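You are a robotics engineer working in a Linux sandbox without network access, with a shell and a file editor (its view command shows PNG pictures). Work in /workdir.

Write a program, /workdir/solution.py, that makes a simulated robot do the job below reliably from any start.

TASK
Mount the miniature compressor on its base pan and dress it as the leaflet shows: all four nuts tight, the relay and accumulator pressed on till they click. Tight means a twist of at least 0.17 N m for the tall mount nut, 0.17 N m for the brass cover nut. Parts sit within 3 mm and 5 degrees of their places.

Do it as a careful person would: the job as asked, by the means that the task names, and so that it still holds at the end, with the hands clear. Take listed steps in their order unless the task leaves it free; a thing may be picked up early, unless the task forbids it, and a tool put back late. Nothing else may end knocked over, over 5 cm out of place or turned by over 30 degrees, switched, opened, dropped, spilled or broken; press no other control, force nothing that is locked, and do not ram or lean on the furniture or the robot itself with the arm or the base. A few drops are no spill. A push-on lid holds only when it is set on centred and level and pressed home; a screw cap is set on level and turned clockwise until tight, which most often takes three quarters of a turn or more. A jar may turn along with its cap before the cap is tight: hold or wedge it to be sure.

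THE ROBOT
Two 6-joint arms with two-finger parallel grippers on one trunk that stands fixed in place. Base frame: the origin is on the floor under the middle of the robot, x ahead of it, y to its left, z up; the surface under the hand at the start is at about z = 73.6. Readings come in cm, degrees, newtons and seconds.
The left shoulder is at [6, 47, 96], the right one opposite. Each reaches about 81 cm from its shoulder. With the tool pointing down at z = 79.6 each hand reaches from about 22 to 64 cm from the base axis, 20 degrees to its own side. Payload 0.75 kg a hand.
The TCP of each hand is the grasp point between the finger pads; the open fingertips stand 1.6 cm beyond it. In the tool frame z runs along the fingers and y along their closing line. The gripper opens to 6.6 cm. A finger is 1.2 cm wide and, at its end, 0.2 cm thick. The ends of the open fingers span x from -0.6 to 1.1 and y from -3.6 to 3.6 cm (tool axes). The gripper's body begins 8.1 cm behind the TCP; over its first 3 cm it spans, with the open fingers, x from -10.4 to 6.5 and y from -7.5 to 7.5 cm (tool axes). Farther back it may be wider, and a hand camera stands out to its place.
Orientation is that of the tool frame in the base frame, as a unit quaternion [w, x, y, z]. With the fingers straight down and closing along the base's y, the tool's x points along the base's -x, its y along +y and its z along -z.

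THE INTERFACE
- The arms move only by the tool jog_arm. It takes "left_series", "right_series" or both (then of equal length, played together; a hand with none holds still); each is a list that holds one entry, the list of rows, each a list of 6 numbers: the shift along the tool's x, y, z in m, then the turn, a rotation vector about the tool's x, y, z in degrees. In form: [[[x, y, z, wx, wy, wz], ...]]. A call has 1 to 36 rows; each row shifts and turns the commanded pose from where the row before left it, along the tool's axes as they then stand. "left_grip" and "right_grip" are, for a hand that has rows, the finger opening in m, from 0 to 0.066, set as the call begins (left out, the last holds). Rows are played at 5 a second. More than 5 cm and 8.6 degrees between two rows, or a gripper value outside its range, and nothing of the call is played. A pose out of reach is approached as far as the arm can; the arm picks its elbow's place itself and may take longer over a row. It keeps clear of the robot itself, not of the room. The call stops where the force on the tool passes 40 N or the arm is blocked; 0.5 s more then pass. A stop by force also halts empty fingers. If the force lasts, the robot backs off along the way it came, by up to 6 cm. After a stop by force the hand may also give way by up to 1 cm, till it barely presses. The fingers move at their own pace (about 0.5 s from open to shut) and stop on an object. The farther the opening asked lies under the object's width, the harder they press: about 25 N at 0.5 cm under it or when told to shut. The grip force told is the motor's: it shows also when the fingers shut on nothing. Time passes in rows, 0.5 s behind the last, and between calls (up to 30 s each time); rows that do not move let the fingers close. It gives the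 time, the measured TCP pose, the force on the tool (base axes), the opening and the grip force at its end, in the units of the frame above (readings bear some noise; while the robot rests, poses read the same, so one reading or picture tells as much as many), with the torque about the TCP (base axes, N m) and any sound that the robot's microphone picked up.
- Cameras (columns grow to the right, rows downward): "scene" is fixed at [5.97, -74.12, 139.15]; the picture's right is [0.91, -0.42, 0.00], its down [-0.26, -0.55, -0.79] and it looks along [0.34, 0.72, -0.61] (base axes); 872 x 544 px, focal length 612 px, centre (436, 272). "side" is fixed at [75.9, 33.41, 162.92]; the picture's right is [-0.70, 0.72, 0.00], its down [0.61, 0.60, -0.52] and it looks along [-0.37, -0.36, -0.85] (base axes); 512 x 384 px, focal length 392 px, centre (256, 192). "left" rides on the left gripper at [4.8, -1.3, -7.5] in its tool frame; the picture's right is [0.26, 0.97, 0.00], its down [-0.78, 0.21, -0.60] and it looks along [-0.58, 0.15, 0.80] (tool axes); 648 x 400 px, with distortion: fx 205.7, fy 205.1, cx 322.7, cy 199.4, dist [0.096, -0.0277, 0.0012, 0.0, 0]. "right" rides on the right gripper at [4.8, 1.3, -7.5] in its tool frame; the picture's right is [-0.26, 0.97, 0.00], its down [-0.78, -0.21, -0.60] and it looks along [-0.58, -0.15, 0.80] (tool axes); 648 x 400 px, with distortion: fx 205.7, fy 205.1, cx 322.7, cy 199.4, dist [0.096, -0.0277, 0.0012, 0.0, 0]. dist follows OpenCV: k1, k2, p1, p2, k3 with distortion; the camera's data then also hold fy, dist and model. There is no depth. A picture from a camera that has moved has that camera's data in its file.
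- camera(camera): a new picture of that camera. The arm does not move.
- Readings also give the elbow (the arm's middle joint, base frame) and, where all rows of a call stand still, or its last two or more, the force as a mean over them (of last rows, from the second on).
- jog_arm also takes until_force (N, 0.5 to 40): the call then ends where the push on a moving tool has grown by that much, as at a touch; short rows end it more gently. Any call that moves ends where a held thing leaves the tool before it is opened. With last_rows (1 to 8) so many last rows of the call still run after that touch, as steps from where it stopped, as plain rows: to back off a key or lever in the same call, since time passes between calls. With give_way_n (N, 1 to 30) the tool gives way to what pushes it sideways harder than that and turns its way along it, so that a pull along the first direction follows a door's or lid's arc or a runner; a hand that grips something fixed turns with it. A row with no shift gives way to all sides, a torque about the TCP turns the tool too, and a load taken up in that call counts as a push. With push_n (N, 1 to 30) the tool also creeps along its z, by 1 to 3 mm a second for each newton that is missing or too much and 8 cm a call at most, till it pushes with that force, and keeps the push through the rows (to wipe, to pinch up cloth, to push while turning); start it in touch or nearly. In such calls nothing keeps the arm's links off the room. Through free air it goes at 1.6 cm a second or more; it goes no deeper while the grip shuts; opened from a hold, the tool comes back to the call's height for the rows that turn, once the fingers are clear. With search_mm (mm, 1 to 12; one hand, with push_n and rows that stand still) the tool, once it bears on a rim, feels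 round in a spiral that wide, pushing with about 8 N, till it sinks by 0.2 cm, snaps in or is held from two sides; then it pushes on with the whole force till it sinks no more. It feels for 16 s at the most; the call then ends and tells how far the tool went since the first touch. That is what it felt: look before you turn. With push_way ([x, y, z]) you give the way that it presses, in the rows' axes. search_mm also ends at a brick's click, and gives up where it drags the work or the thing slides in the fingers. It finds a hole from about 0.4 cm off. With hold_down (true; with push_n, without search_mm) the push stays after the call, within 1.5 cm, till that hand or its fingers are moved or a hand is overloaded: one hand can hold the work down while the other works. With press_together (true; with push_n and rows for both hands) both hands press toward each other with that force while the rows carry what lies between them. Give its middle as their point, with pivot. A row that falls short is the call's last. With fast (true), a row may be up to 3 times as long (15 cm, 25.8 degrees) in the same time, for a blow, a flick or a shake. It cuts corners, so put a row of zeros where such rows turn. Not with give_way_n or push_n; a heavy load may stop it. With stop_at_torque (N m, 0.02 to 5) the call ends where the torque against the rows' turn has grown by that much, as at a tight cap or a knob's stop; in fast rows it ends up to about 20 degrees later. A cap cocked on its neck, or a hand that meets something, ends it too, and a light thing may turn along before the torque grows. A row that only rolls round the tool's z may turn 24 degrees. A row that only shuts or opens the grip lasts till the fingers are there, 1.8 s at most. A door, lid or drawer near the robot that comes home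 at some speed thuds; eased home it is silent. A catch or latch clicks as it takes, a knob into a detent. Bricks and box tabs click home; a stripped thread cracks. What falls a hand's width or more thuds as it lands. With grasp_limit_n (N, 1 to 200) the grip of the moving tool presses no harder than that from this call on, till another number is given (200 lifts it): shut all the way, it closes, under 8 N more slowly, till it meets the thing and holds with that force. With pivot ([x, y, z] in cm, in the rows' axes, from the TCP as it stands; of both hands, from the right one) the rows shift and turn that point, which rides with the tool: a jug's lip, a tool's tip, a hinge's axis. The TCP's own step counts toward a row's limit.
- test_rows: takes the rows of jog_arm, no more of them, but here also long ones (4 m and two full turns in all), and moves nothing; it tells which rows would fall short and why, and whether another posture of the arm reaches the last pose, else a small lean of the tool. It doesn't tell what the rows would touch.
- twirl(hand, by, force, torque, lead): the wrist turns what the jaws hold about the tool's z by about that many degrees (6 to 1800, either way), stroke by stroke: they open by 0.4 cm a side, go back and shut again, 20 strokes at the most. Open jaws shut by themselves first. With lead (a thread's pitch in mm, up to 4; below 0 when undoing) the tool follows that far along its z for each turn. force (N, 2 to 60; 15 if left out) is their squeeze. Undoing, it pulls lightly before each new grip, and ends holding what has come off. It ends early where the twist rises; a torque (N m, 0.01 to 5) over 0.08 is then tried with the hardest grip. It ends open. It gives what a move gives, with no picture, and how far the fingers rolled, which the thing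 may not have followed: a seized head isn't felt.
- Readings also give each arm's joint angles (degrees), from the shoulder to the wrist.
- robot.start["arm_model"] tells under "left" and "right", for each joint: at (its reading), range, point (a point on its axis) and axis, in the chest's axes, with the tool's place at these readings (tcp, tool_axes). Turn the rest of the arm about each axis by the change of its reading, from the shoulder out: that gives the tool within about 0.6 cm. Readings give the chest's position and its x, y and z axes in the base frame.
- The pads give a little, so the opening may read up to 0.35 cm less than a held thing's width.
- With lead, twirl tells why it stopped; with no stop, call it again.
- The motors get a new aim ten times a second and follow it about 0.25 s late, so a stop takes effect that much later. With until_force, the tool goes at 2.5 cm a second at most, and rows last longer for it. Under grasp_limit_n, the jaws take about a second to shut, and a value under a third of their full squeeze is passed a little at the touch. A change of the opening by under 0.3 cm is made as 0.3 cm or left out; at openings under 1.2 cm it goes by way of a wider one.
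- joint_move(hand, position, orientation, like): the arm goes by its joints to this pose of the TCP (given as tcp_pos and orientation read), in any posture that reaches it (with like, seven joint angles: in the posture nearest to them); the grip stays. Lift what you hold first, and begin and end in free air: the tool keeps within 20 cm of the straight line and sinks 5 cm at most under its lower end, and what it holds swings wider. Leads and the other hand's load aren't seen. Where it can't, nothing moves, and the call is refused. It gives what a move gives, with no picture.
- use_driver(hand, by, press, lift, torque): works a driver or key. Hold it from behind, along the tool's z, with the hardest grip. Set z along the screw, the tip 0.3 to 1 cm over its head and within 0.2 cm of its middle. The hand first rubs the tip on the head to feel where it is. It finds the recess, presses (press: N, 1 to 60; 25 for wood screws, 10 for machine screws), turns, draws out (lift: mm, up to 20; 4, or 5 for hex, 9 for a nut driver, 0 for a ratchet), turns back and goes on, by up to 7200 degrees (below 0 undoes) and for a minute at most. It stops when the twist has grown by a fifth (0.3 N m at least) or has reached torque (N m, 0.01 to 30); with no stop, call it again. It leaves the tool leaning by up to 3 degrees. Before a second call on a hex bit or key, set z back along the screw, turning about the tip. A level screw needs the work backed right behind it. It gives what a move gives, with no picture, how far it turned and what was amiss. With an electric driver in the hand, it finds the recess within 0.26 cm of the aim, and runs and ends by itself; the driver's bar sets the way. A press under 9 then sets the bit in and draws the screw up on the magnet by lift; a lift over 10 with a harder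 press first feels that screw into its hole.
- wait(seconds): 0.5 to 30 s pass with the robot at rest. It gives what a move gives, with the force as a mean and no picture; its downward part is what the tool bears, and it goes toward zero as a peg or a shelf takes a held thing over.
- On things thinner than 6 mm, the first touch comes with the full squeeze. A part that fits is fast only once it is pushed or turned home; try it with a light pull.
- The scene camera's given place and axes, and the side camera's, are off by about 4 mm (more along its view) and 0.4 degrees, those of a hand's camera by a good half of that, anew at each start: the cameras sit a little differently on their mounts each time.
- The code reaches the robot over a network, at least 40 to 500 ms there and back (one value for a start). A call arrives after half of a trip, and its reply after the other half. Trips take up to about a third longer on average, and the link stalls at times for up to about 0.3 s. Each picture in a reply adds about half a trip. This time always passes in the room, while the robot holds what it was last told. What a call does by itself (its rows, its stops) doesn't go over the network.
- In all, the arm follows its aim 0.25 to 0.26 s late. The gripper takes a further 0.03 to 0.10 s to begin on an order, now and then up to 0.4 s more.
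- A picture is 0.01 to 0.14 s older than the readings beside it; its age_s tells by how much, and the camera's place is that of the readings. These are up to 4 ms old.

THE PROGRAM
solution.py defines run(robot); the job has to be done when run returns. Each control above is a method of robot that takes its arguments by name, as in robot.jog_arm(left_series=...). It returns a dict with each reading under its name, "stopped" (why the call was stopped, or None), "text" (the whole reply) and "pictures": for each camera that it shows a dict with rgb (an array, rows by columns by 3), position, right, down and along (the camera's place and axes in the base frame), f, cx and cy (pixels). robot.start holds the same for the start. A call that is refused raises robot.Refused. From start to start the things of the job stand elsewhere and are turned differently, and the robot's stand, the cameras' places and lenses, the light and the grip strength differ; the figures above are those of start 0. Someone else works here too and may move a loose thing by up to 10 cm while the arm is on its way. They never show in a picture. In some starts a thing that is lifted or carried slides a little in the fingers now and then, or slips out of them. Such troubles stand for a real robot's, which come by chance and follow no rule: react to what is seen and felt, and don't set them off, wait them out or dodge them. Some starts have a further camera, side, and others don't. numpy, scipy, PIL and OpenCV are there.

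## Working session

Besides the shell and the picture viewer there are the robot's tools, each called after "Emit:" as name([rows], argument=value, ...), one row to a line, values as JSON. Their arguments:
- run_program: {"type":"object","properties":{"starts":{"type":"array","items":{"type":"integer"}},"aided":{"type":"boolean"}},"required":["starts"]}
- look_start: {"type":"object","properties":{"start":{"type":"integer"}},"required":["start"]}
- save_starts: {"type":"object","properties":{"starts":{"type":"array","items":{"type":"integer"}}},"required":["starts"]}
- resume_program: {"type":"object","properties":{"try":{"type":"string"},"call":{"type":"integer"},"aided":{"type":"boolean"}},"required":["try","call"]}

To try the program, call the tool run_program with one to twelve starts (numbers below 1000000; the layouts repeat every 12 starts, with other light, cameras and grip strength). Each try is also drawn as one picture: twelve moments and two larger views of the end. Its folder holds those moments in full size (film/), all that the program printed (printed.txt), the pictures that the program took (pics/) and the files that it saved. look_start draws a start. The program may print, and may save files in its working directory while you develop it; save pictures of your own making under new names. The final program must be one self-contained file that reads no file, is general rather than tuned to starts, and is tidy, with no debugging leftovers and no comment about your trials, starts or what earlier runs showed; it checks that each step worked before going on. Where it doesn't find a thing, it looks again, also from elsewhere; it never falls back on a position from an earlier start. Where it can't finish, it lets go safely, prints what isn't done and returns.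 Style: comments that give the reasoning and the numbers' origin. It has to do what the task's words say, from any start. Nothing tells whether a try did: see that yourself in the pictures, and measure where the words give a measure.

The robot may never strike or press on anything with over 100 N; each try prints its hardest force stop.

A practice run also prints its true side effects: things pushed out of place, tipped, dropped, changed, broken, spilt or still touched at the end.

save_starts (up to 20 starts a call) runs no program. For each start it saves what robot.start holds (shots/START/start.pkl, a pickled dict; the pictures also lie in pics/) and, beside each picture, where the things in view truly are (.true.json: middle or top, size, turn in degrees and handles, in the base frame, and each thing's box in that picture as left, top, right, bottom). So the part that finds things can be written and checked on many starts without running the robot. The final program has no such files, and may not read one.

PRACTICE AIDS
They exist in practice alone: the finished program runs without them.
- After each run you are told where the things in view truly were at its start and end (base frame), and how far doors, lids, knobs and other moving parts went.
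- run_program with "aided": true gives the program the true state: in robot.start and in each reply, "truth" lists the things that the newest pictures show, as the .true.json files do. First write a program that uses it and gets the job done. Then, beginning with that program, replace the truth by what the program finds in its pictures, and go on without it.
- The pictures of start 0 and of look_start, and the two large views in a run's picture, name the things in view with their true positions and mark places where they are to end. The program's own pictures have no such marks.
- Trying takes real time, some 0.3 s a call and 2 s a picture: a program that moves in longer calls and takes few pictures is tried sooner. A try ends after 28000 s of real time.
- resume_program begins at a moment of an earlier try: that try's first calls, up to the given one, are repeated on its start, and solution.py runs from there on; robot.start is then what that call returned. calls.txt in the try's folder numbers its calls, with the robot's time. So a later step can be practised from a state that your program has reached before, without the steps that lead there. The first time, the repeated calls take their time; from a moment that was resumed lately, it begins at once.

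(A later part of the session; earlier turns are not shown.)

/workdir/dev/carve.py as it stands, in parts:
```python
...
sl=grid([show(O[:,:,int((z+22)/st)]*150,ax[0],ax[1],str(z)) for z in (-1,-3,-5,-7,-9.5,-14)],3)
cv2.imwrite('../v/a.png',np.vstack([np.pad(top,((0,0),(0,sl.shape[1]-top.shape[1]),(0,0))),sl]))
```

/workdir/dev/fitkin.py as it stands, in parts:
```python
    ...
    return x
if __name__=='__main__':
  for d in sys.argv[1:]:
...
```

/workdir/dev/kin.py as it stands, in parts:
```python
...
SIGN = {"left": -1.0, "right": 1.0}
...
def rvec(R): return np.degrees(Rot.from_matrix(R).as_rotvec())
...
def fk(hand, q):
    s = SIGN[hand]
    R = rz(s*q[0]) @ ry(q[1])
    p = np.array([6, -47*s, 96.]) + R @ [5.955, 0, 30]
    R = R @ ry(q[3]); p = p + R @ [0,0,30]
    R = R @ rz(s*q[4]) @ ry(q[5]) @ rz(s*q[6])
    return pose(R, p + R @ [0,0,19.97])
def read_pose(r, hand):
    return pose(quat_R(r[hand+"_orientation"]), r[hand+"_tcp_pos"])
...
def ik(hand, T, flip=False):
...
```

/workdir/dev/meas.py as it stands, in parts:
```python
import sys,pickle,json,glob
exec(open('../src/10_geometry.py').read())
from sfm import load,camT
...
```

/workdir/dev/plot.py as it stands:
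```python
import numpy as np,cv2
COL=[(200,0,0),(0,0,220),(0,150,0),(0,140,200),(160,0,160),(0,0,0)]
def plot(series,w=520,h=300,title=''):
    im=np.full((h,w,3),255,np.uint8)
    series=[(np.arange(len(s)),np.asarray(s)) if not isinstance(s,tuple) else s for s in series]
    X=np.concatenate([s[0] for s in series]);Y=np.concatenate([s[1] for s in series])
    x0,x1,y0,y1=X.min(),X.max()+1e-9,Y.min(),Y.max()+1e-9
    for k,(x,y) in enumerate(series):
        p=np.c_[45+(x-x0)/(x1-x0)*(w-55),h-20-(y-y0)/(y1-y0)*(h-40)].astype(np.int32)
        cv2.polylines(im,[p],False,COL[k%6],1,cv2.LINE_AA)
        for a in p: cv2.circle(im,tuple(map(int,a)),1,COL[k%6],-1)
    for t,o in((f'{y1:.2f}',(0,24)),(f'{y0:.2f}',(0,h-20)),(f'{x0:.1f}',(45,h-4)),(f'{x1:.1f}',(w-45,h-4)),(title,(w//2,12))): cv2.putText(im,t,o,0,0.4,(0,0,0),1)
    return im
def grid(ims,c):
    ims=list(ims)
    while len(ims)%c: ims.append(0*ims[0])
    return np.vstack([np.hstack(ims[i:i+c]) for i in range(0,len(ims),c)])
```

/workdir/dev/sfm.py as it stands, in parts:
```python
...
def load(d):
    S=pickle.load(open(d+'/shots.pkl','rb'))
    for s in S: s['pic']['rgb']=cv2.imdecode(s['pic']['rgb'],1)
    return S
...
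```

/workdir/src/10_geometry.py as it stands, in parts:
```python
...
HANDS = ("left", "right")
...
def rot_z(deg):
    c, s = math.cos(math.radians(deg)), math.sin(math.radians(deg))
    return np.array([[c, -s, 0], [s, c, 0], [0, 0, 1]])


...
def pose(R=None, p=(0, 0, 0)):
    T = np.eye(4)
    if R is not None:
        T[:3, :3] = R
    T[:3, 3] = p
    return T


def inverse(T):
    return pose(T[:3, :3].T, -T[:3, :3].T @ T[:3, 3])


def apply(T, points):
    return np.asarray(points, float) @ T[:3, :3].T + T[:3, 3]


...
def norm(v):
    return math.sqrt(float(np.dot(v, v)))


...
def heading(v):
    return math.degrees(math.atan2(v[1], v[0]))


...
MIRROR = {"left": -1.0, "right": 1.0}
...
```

View /workdir/runs/008_start0/film.png

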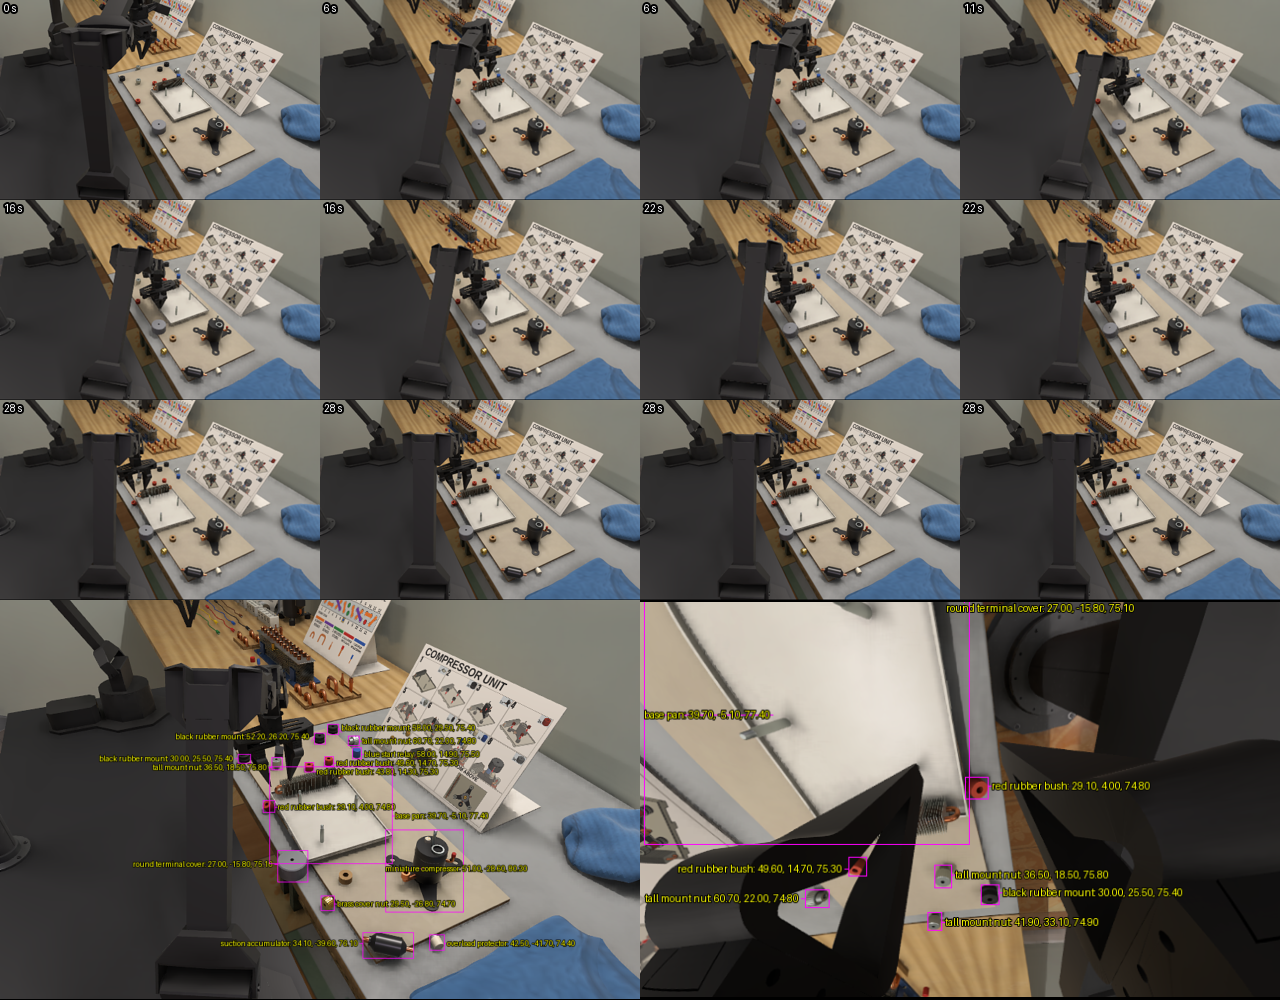

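```bash
cd /workdir/dev && cat > lay.py <<'E'
import json,glob
exec(open('../src/10_geometry.py').read())
from plot import grid
def things(s):
    seen={}
    for f in sorted(glob.glob(f'../shots/{s}/pics/*.true.json')):
        for t in json.load(open(f))['things']: seen[(t['name'],tuple(t['centre'][:2]))]=t
    return seen
if __name__=='__main__':
  ims=[]
  for L in range(12):
    S=things(L)
    if L<8: S={**things(L+12),**S}
    S=list(S.values())
    b=[t for t in S if 'board' in t['name']]; p=[t for t in S if 'base pan' in t['name']]
    if b: B=pose(rot_z(b[0]['yaw']+90),b[0]['centre'])
    else: B=pose(rot_z(p[0]['yaw']+90),p[0]['centre'])@pose(None,[-4.06,-1.5,0])
    studs=np.array([[-1+7.2*math.cos(a),-1.5+7.2*math.sin(a),0] for a in np.radians([0,120,-120])])
    out=[]
    for h in HANDS:
        sh=np.array([6,-47*MIRROR[h]])
        for x in (-5,-8):
            for y in np.arange(0,30,0.5):
                yy=1.5-MIRROR[h]*y
                if np.linalg.norm(apply(B,studs+[x,yy,0])[:,:2]-sh,axis=1).max()<58.5: break
            out.append((h[0],x,float(yy)))
    print(L,B[:2,3].round(1),round(heading(B[:3,0])),out)
    k=5; im=np.full((300,520,3),255,np.uint8); Bi=inverse(B)
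    def px(p): return (int(260-p[1]*k),int(130-p[0]*k))
    cv2.rectangle(im,px((14.5,36)),px((-14.5,-36)),(100,150,190),1); cv2.rectangle(im,px((13.56,13.5)),px((-5.44,-10.5)),(90,90,90),1)
    cv2.line(im,px((-19,60)),px((-19,-60)),(200,200,200))
    for h in HANDS:
        for r in (59,73): cv2.circle(im,px(apply(Bi,[6,-47*MIRROR[h],0])),r*k,(0,170,0) if r<60 else (170,220,170),1)
    for s in studs: cv2.circle(im,px(s+[4.06,1.5,0]),2,(0,0,0),-1)
    col={'mount nut':(150,150,150),'rubber mount':(0,0,0),'bush':(0,0,220),'relay':(220,0,0),'brass':(0,180,200),'protector':(150,220,220),'terminal':(120,90,90),'compressor':(0,0,0),'accum':(200,0,200)}
    for t in S:
        for n,c in col.items():
            if n in t['name']:
                q=apply(Bi,t['handles'][0] if 'handles' in t and n=='compressor' else t['centre']); cv2.circle(im,px(q),int(k*(t['size'][0]/2 if n!='compressor' else 2.9)),c,-1 if n!='compressor' else 1)
                if n=='compressor':
                    for a,l in ((0,8.5),(120,8.5),(-120,8.5),(180,5.5)): cv2.line(im,px(q),px(q+rot_z(t['yaw']+90-heading(B[:3,0])+a)[:,0]*l),(0,0,0) if l>6 else (0,100,255),3)
                if t['tilt']: cv2.putText(im,str(int(t['tilt'])),px(q+[1,-1,0]),0,0.4,(255,0,255))
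    cv2.putText(im,f'L{L}',(5,15),0,0.5,(0,0,0)); ims.append(im)
  cv2.imwrite('../v/a.png',grid(ims,3))
E
python3 lay.py
```

```text
0 [45.  -4.2] 2 [('l', -5, 10.0), ('l', -8, 7.5), ('r', -5, 1.0), ('r', -8, 1.5)]
1 [56.7 -1.5] 11 [('l', -5, 18.0), ('l', -8, 15.0), ('r', -5, -28.0), ('r', -8, -19.0)]
2 [54.1 -8.1] 7 [('l', -5, 22.0), ('l', -8, 19.0), ('r', -5, -8.5), ('r', -8, -2.5)]
3 [52.7 -8.3] 6 [('l', -5, 21.0), ('l', -8, 18.0), ('r', -5, -5.0), ('r', -8, 0.0)]
4 [ 47.2 -14.8] -13 [('l', -5, 31.0), ('l', -8, 26.5), ('r', -5, 1.5), ('r', -8, 1.5)]
5 [54.3 -1.1] 11 [('l', -5, 15.0), ('l', -8, 12.5), ('r', -5, -23.0), ('r', -8, -13.0)]
6 [ 45.9 -10.9] -4 [('l', -5, 19.5), ('l', -8, 16.0), ('r', -5, 1.5), ('r', -8, 1.5)]
7 [ 46.  -14.2] -14 [('l', -5, 31.0), ('l', -8, 24.5), ('r', -5, 1.5), ('r', -8, 1.5)]
8 [46.3 -4.1] -7 [('l', -5, 13.5), ('l', -8, 9.5), ('r', -5, 0.0), ('r', -8, 1.5)]
9 [43.2  2.3] 8 [('l', -5, 3.0), ('l', -8, 2.0), ('r', -5, -5.0), ('r', -8, -1.5)]
10 [46.6 -6.4] -12 [('l', -5, 19.0), ('l', -8, 13.5), ('r', -5, 1.0), ('r', -8, 1.5)]
11 [59.8 -0.1] 14 [('l', -5, 20.0), ('l', -8, 17.0), ('r', -5, -28.0), ('r', -8, -28.0)]
```

View /workdir/v/a.png

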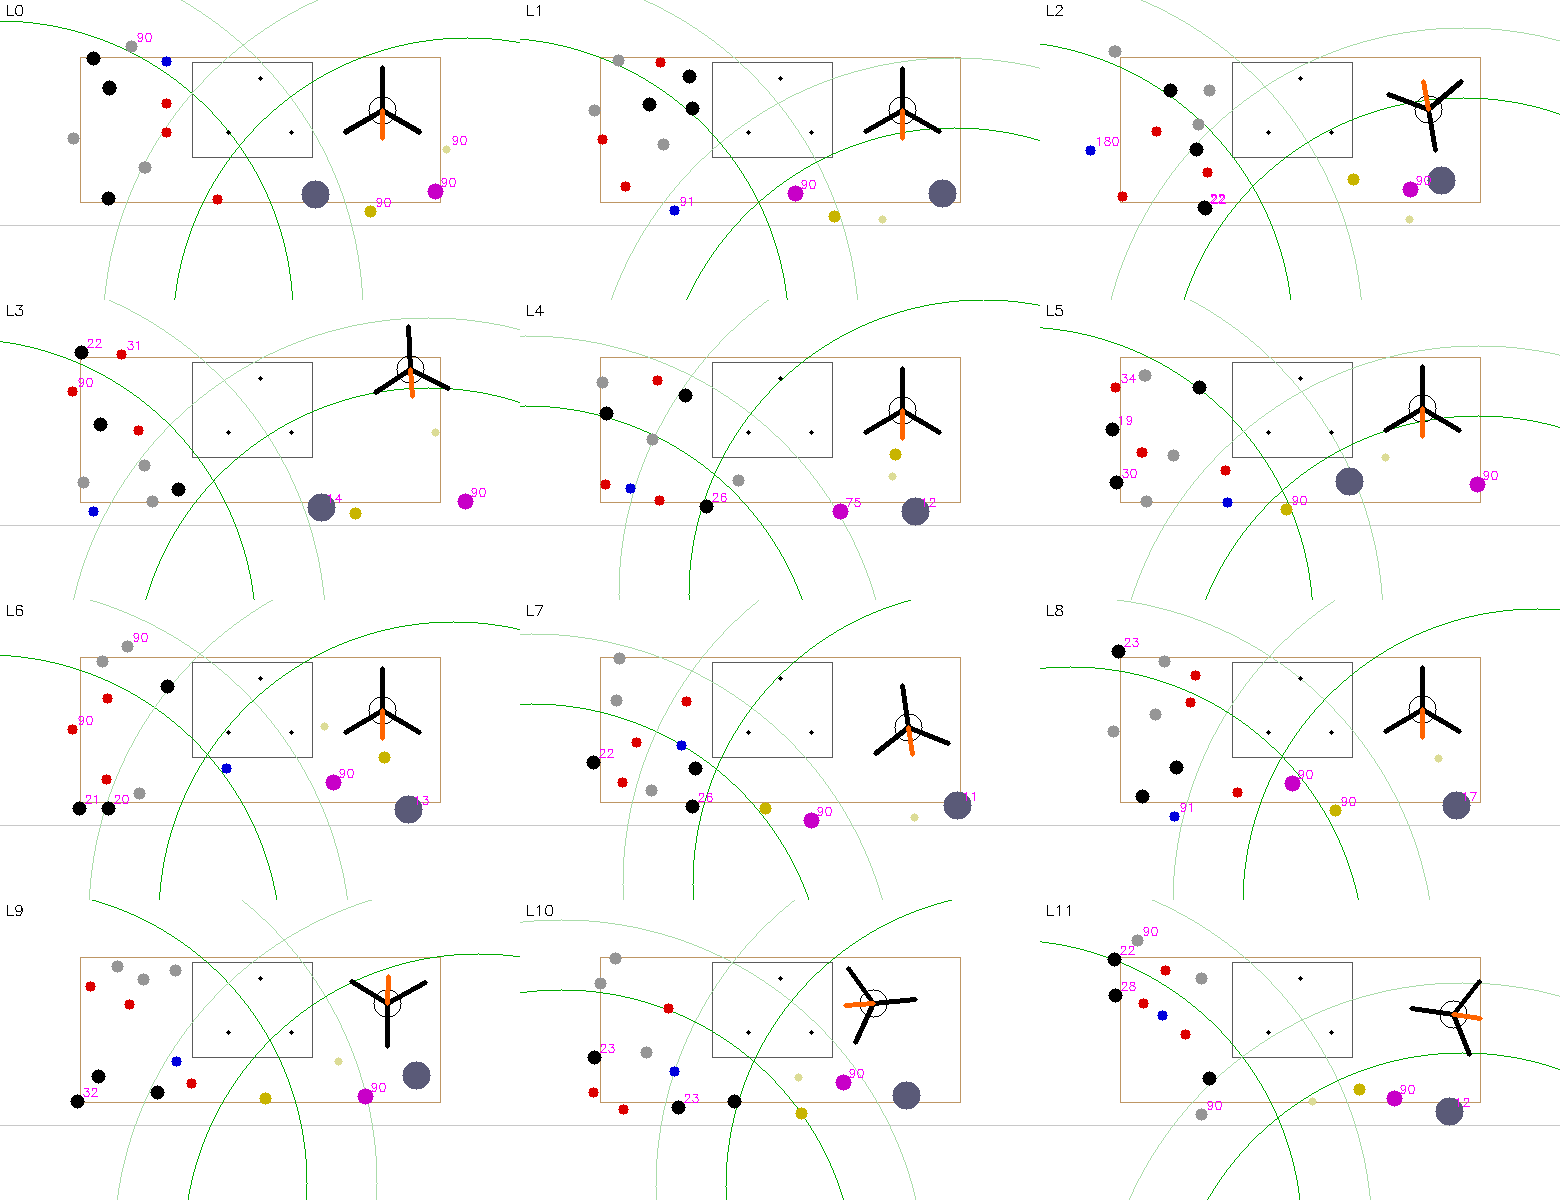

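```bash
cd /workdir/dev && cat lag.py && python3 lag.py; cat ../runs/005_start0/printed.txt | cut -c1-150 | grep -v "^[a-z_ ]*: " | head -50
```

```text
from fitkin import *
for d in sys.argv[1:]:
    S=load(d)[4:94]
    for h in SIGN:
        s=[a for a in S if a['cam']==h]
        qc=np.array([ik(h,a['cmd'][h]) for a in s]); qm=np.array([a['r'][h+'_joint angles'] for a in s])
        g=np.array([grav(h,q) for q in qm])[1:]; dq=np.diff(qc,axis=0)[:,J]; e=(qc-qm)[1:,J]
        for j in range(6):
            ok=abs(dq[:,j])>(15 if j in(1,2) else 8)
            o=[]
            for sg in(1,-1):
                m=ok&(np.sign(dq[:,j])==sg); o.append(np.percentile(e[m,j],[10,50,90]))
            print(h,j,*o)
left [ 25.01  40.11 108.01] err [0.01 0.11 0.01] [-0.58 -0.01  0.19] None [2.8, -0.6, 0.6] 6.61 2.6
jm 0.9 1.6 [-0.1  -0.02 -0.86] [-0.07 -1.44  0.02 -0.04 -0.21 -0.32] None
still [-0.13 -0.05 -0.85] [-0.03 -1.26 -0.18 -0.09 -0.03 -0.27] None
dither18 [-0.16 -0.25 -0.58] [ 0.13 -0.51 -0.54  0.01  0.05 -0.  ] None
dither18 [-0.24 -0.07 -0.59] [-0.22 -0.71 -0.31  0.09 -0.14 -0.27] None
corr [-0.   -0.09 -0.05] [ 0.07  0.15 -0.29  0.08  0.27  0.17] None
oneway [ 0.07 -0.    0.05] [-0.03 -0.01  0.11  0.2  -0.02 -0.09] None
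cont [-0.05  0.04 -0.06] [-0.04 -0.04 -0.08 -0.13  0.09 -0.1 ] None
still [-0.05  0.04 -0.07] [-0.04 -0.04 -0.09 -0.13  0.11 -0.1 ] None
cont [-0.05  0.05 -0.1 ] [-0.02 -0.14 -0.04 -0.2   0.04  0.06] None
wait [-0.05  0.04 -0.1 ] [-0.   -0.13 -0.05 -0.2   0.05  0.07] None
jm 0.9 1.3 [-0.25 -0.44 -0.73] [ 0.13 -0.05 -1.23  0.16  0.29 -0.36] None
still [-0.21 -0.39 -0.71] [ 0.16 -0.14 -1.06  0.03  0.24 -0.28] None
dither18 [-0.14 -0.34 -1.12] [ 0.17 -0.88 -0.66  0.06 -0.03  0.12] None
dither18 [-0.24 -0.22 -1.27] [ 0.02 -1.24 -0.35 -0.03 -0.43 -0.05] None
corr [0.05 0.09 0.12] [-0.12  0.15 -0.05  0.22  0.34 -0.19] None
oneway [ 0.03 -0.25 -0.36] [ 0.17 -0.07 -0.56  0.21  0.34 -0.04] None
cont [-0.19 -0.13 -0.39] [-0.06 -0.27 -0.24  0.07 -0.34 -0.03] None
still [-0.19 -0.13 -0.39] [-0.06 -0.27 -0.24  0.07 -0.34 -0.03] None
cont [-0.1  -0.   -0.28] [-0.06 -0.26 -0.09 -0.06 -0.1  -0.08] None
wait [-0.1  -0.   -0.28] [-0.06 -0.26 -0.09 -0.06 -0.1  -0.08] None
jm 0.7 1.0 [ 0.11 -0.11 -1.1 ] [ 0.12 -1.39 -0.08  0.18  0.34 -0.28] None
still [ 0.   -0.07 -1.1 ] [ 0.02 -1.4  -0.07  0.14  0.12 -0.12] None
dither18 [-0.25 -0.08 -1.24] [-0.1  -1.37 -0.41  0.06 -0.03 -0.22] None
dither18 [-0.09 -0.12 -0.75] [ 0.11 -0.92 -0.1  -0.07 -0.18  0.24] None
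corr [-0.01  0.04 -0.25] [-0.15 -0.29 -0.06  0.23  0.14 -0.31] None
oneway [-0.06 -0.07 -0.27] [ 0.   -0.17 -0.27  0.09  0.15  0.13] None
cont [-0.22 -0.15 -0.36] [-0.02 -0.27 -0.31  0.1  -0.3  -0.3 ] None
still [-0.22 -0.16 -0.36] [-0.01 -0.26 -0.32  0.1  -0.3  -0.29] None
cont [-0.12 -0.06 -0.36] [ 0.02 -0.27 -0.31 -0.07  0.07  0.3 ] None
wait [-0.12 -0.05 -0.36] [ 0.01 -0.28 -0.29 -0.07  0.07  0.29] None
jm 1.2 1.9 [-0.18 -0.1  -1.35] [ 0.08 -1.66 -0.14 -0.41 -0.05  0.07] None
still [-0.18 -0.11 -1.36] [ 0.05 -1.71 -0.08 -0.35 -0.16  0.03] None
dither18 [-0.25 -0.19 -0.89] [-0.07 -0.84 -0.49 -0.01 -0.05 -0.09] None
dither18 [-0.17 -0.27 -0.87] [ 0.14 -0.85 -0.41 -0.15 -0.11  0.19] None
corr [ 0.05  0.04 -0.09] [-0.08 -0.12 -0.06  0.3   0.24 -0.15] None
oneway [ 0.05 -0.14 -0.32] [ 0.25 -0.33 -0.13 -0.16  0.11  0.39] None
cont [-0.11 -0.04 -0.32] [-0.09 -0.39 -0.04  0.02 -0.23 -0.23] None
still [-0.11 -0.04 -0.32] [-0.09 -0.39 -0.04  0.02 -0.23 -0.23] None
cont [-0.1  -0.02 -0.32] [-0.07 -0.37 -0.06 -0.04 -0.12 -0.19] None
wait [-0.1  -0.02 -0.32] [-0.07 -0.37 -0.06 -0.04 -0.12 -0.19] None
```

View /workdir/v/a.png

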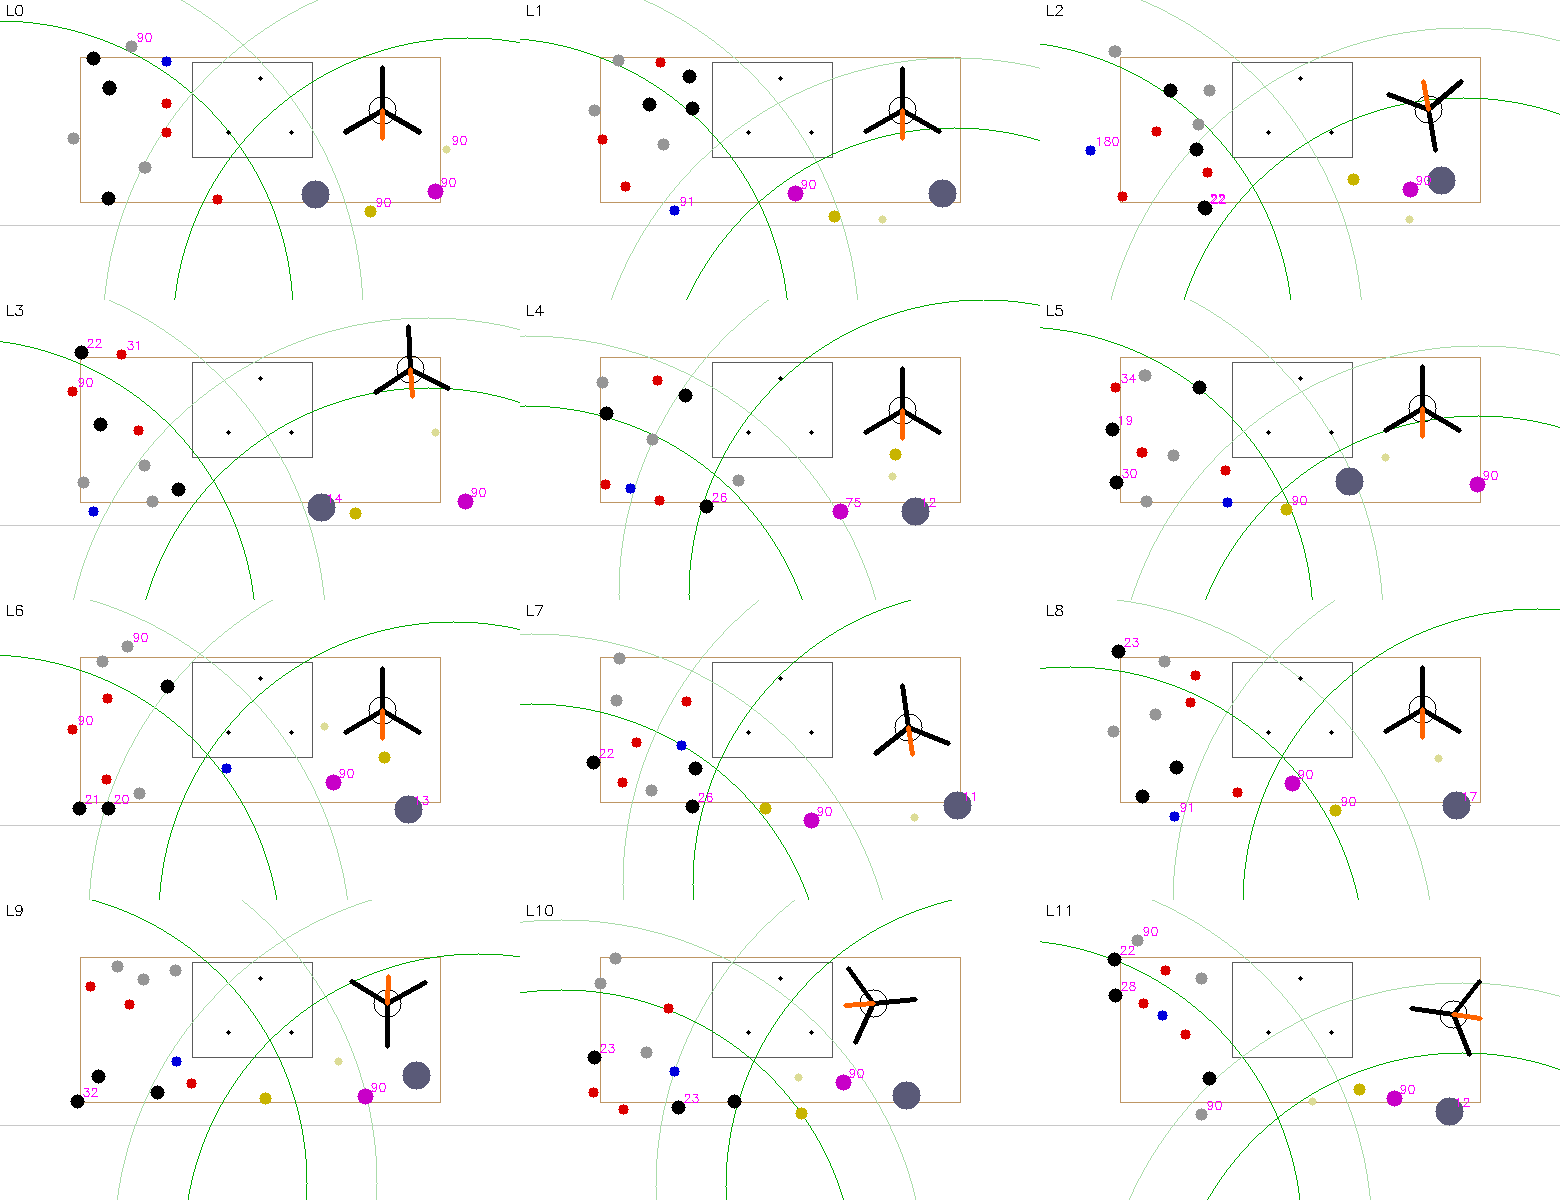

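```bash
cd /workdir/dev && python3 - <<'E'
import pickle,numpy as np,cv2
from plot import *
from kin import *
L=pickle.load(open('../runs/006_start0/log.pkl','rb'))
qc=np.array([l[0] for l in L]); qm=np.array([ik('right',l[2]) for l in L])
ims=[plot([qc[:,j]-qc[0,j],qm[:,j]-qc[0,j]],400,220,title=str(j)) for j in (0,1,3,4,5,6)]
cv2.imwrite('../v/a.png',grid(ims,3))
E
python3 lag.py ../runs/003_start0
```

```text
left 0 [-0.17  0.03  0.26] [-0.06  0.09  0.28]
left 1 [0.33 0.81 0.93] [-0.76 -0.47  0.25]
left 2 [-0.69 -0.06  0.22] [-1.37 -0.97 -0.65]
left 3 [-0.89 -0.2   0.13] [-0.73 -0.34  0.22]
left 4 [0.06 0.46 0.73] [-0.49  0.12  0.56]
left 5 [0.01 0.32 0.72] [-0.4  -0.16  0.29]
right 0 [-0.16  0.03  0.15] [-0.2   0.12  0.35]
right 1 [-0.79  0.12  0.59] [-1.19 -0.85 -0.18]
right 2 [-0.48  0.19  0.71] [-0.71 -0.24  1.68]
right 3 [-0.37 -0.05  0.29] [-0.77 -0.4   0.08]
right 4 [-0.7   0.17  0.61] [-0.43  0.    0.29]
right 5 [-0.27 -0.02  0.27] [-0.73 -0.4  -0.01]
```

View /workdir/v/a.png

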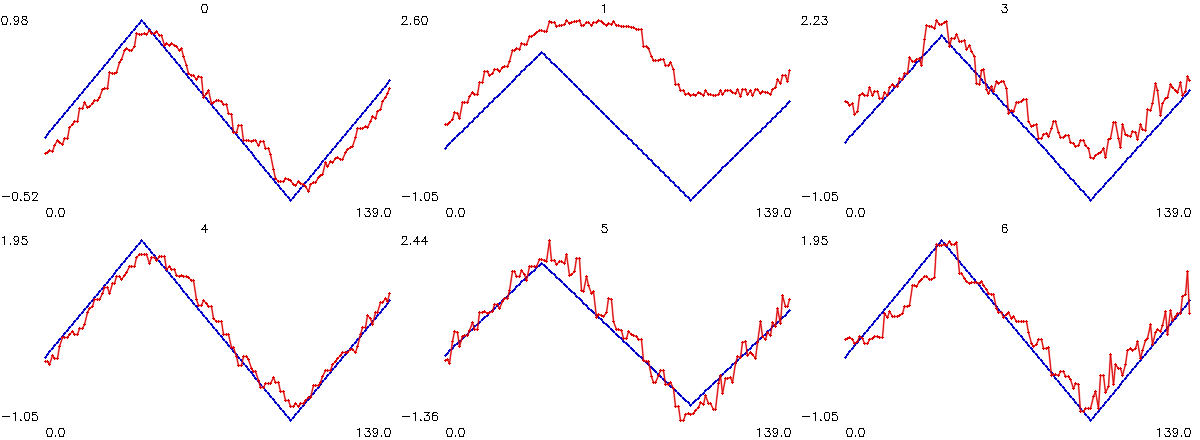

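```bash
cd /workdir/dev && cat > stiff.py <<'E'
import pickle,numpy as np,cv2
from plot import *
from kin import *
J=[0,1,3,4,5,6]
def jac(h,q):
    T=fk(h,q); c=[]
    for j in J:
        q2=np.array(q,float); q2[j]+=1e-3; U=fk(h,q2); c.append(np.r_[(U[:3,3]-T[:3,3])/100,np.radians(rvec(U[:3,:3]@T[:3,:3].T))]/np.radians(1e-3))
    return np.array(c).T
S=pickle.load(open('../runs/007_start0/shots.pkl','rb'))
ims=[]
for h in SIGN:
    E=[];Tq=[]
    for s in S:
        r=s['r']; q=ik(h,read_pose(r,h)); qc=ik(h,s['cmd'][h])
        if q is None or qc is None: continue
        E.append((qc-q)[J]); Tq.append(-jac(h,q).T@np.r_[r[h+'_force'],r[h+'_moment']])
    E=np.array(E);Tq=np.array(Tq)
    for j in range(6):
        o=np.argsort(E[:,j]); ims.append(plot([(E[o,j],Tq[o,j])],260,200,title=h+str(j))); p=np.polyfit(E[:,j],Tq[:,j],1); print(h,j,p[0]*57.3,p[1],np.std(Tq[:,j]-np.polyval(p,E[:,j])))
cv2.imwrite('../v/a.png',grid(ims,6))
E
python3 stiff.py
```

```text
left 0 -54.026238697548315 0.0062605353902310725 0.1890374893062719
left 1 18.229710065502864 0.3207917043429913 0.44328164680379245
left 2 89.66255372730728 0.8376344019696764 0.4431080049241677
left 3 -0.49129178390412315 -0.058215242336692945 0.0783100413268034
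left 4 -36.33657088252168 0.05682512189867576 0.48274546157218295
left 5 0.3530107367408472 0.00254648862044134 0.0327256368629167
right 0 13.20146596696767 0.04826989380423503 0.22179591553634181
right 1 46.141809738625405 0.4308576862912206 0.47222894921319425
right 2 87.6480429085607 0.47083408465952187 0.9155554316398844
right 3 2.0435827786234473 0.009062407860378987 0.1019406780158295
right 4 90.32702962312388 -0.2574953563658444 0.5864214330573184
right 5 1.3629974652984038 0.0005413614248915632 0.022343280260798556
```

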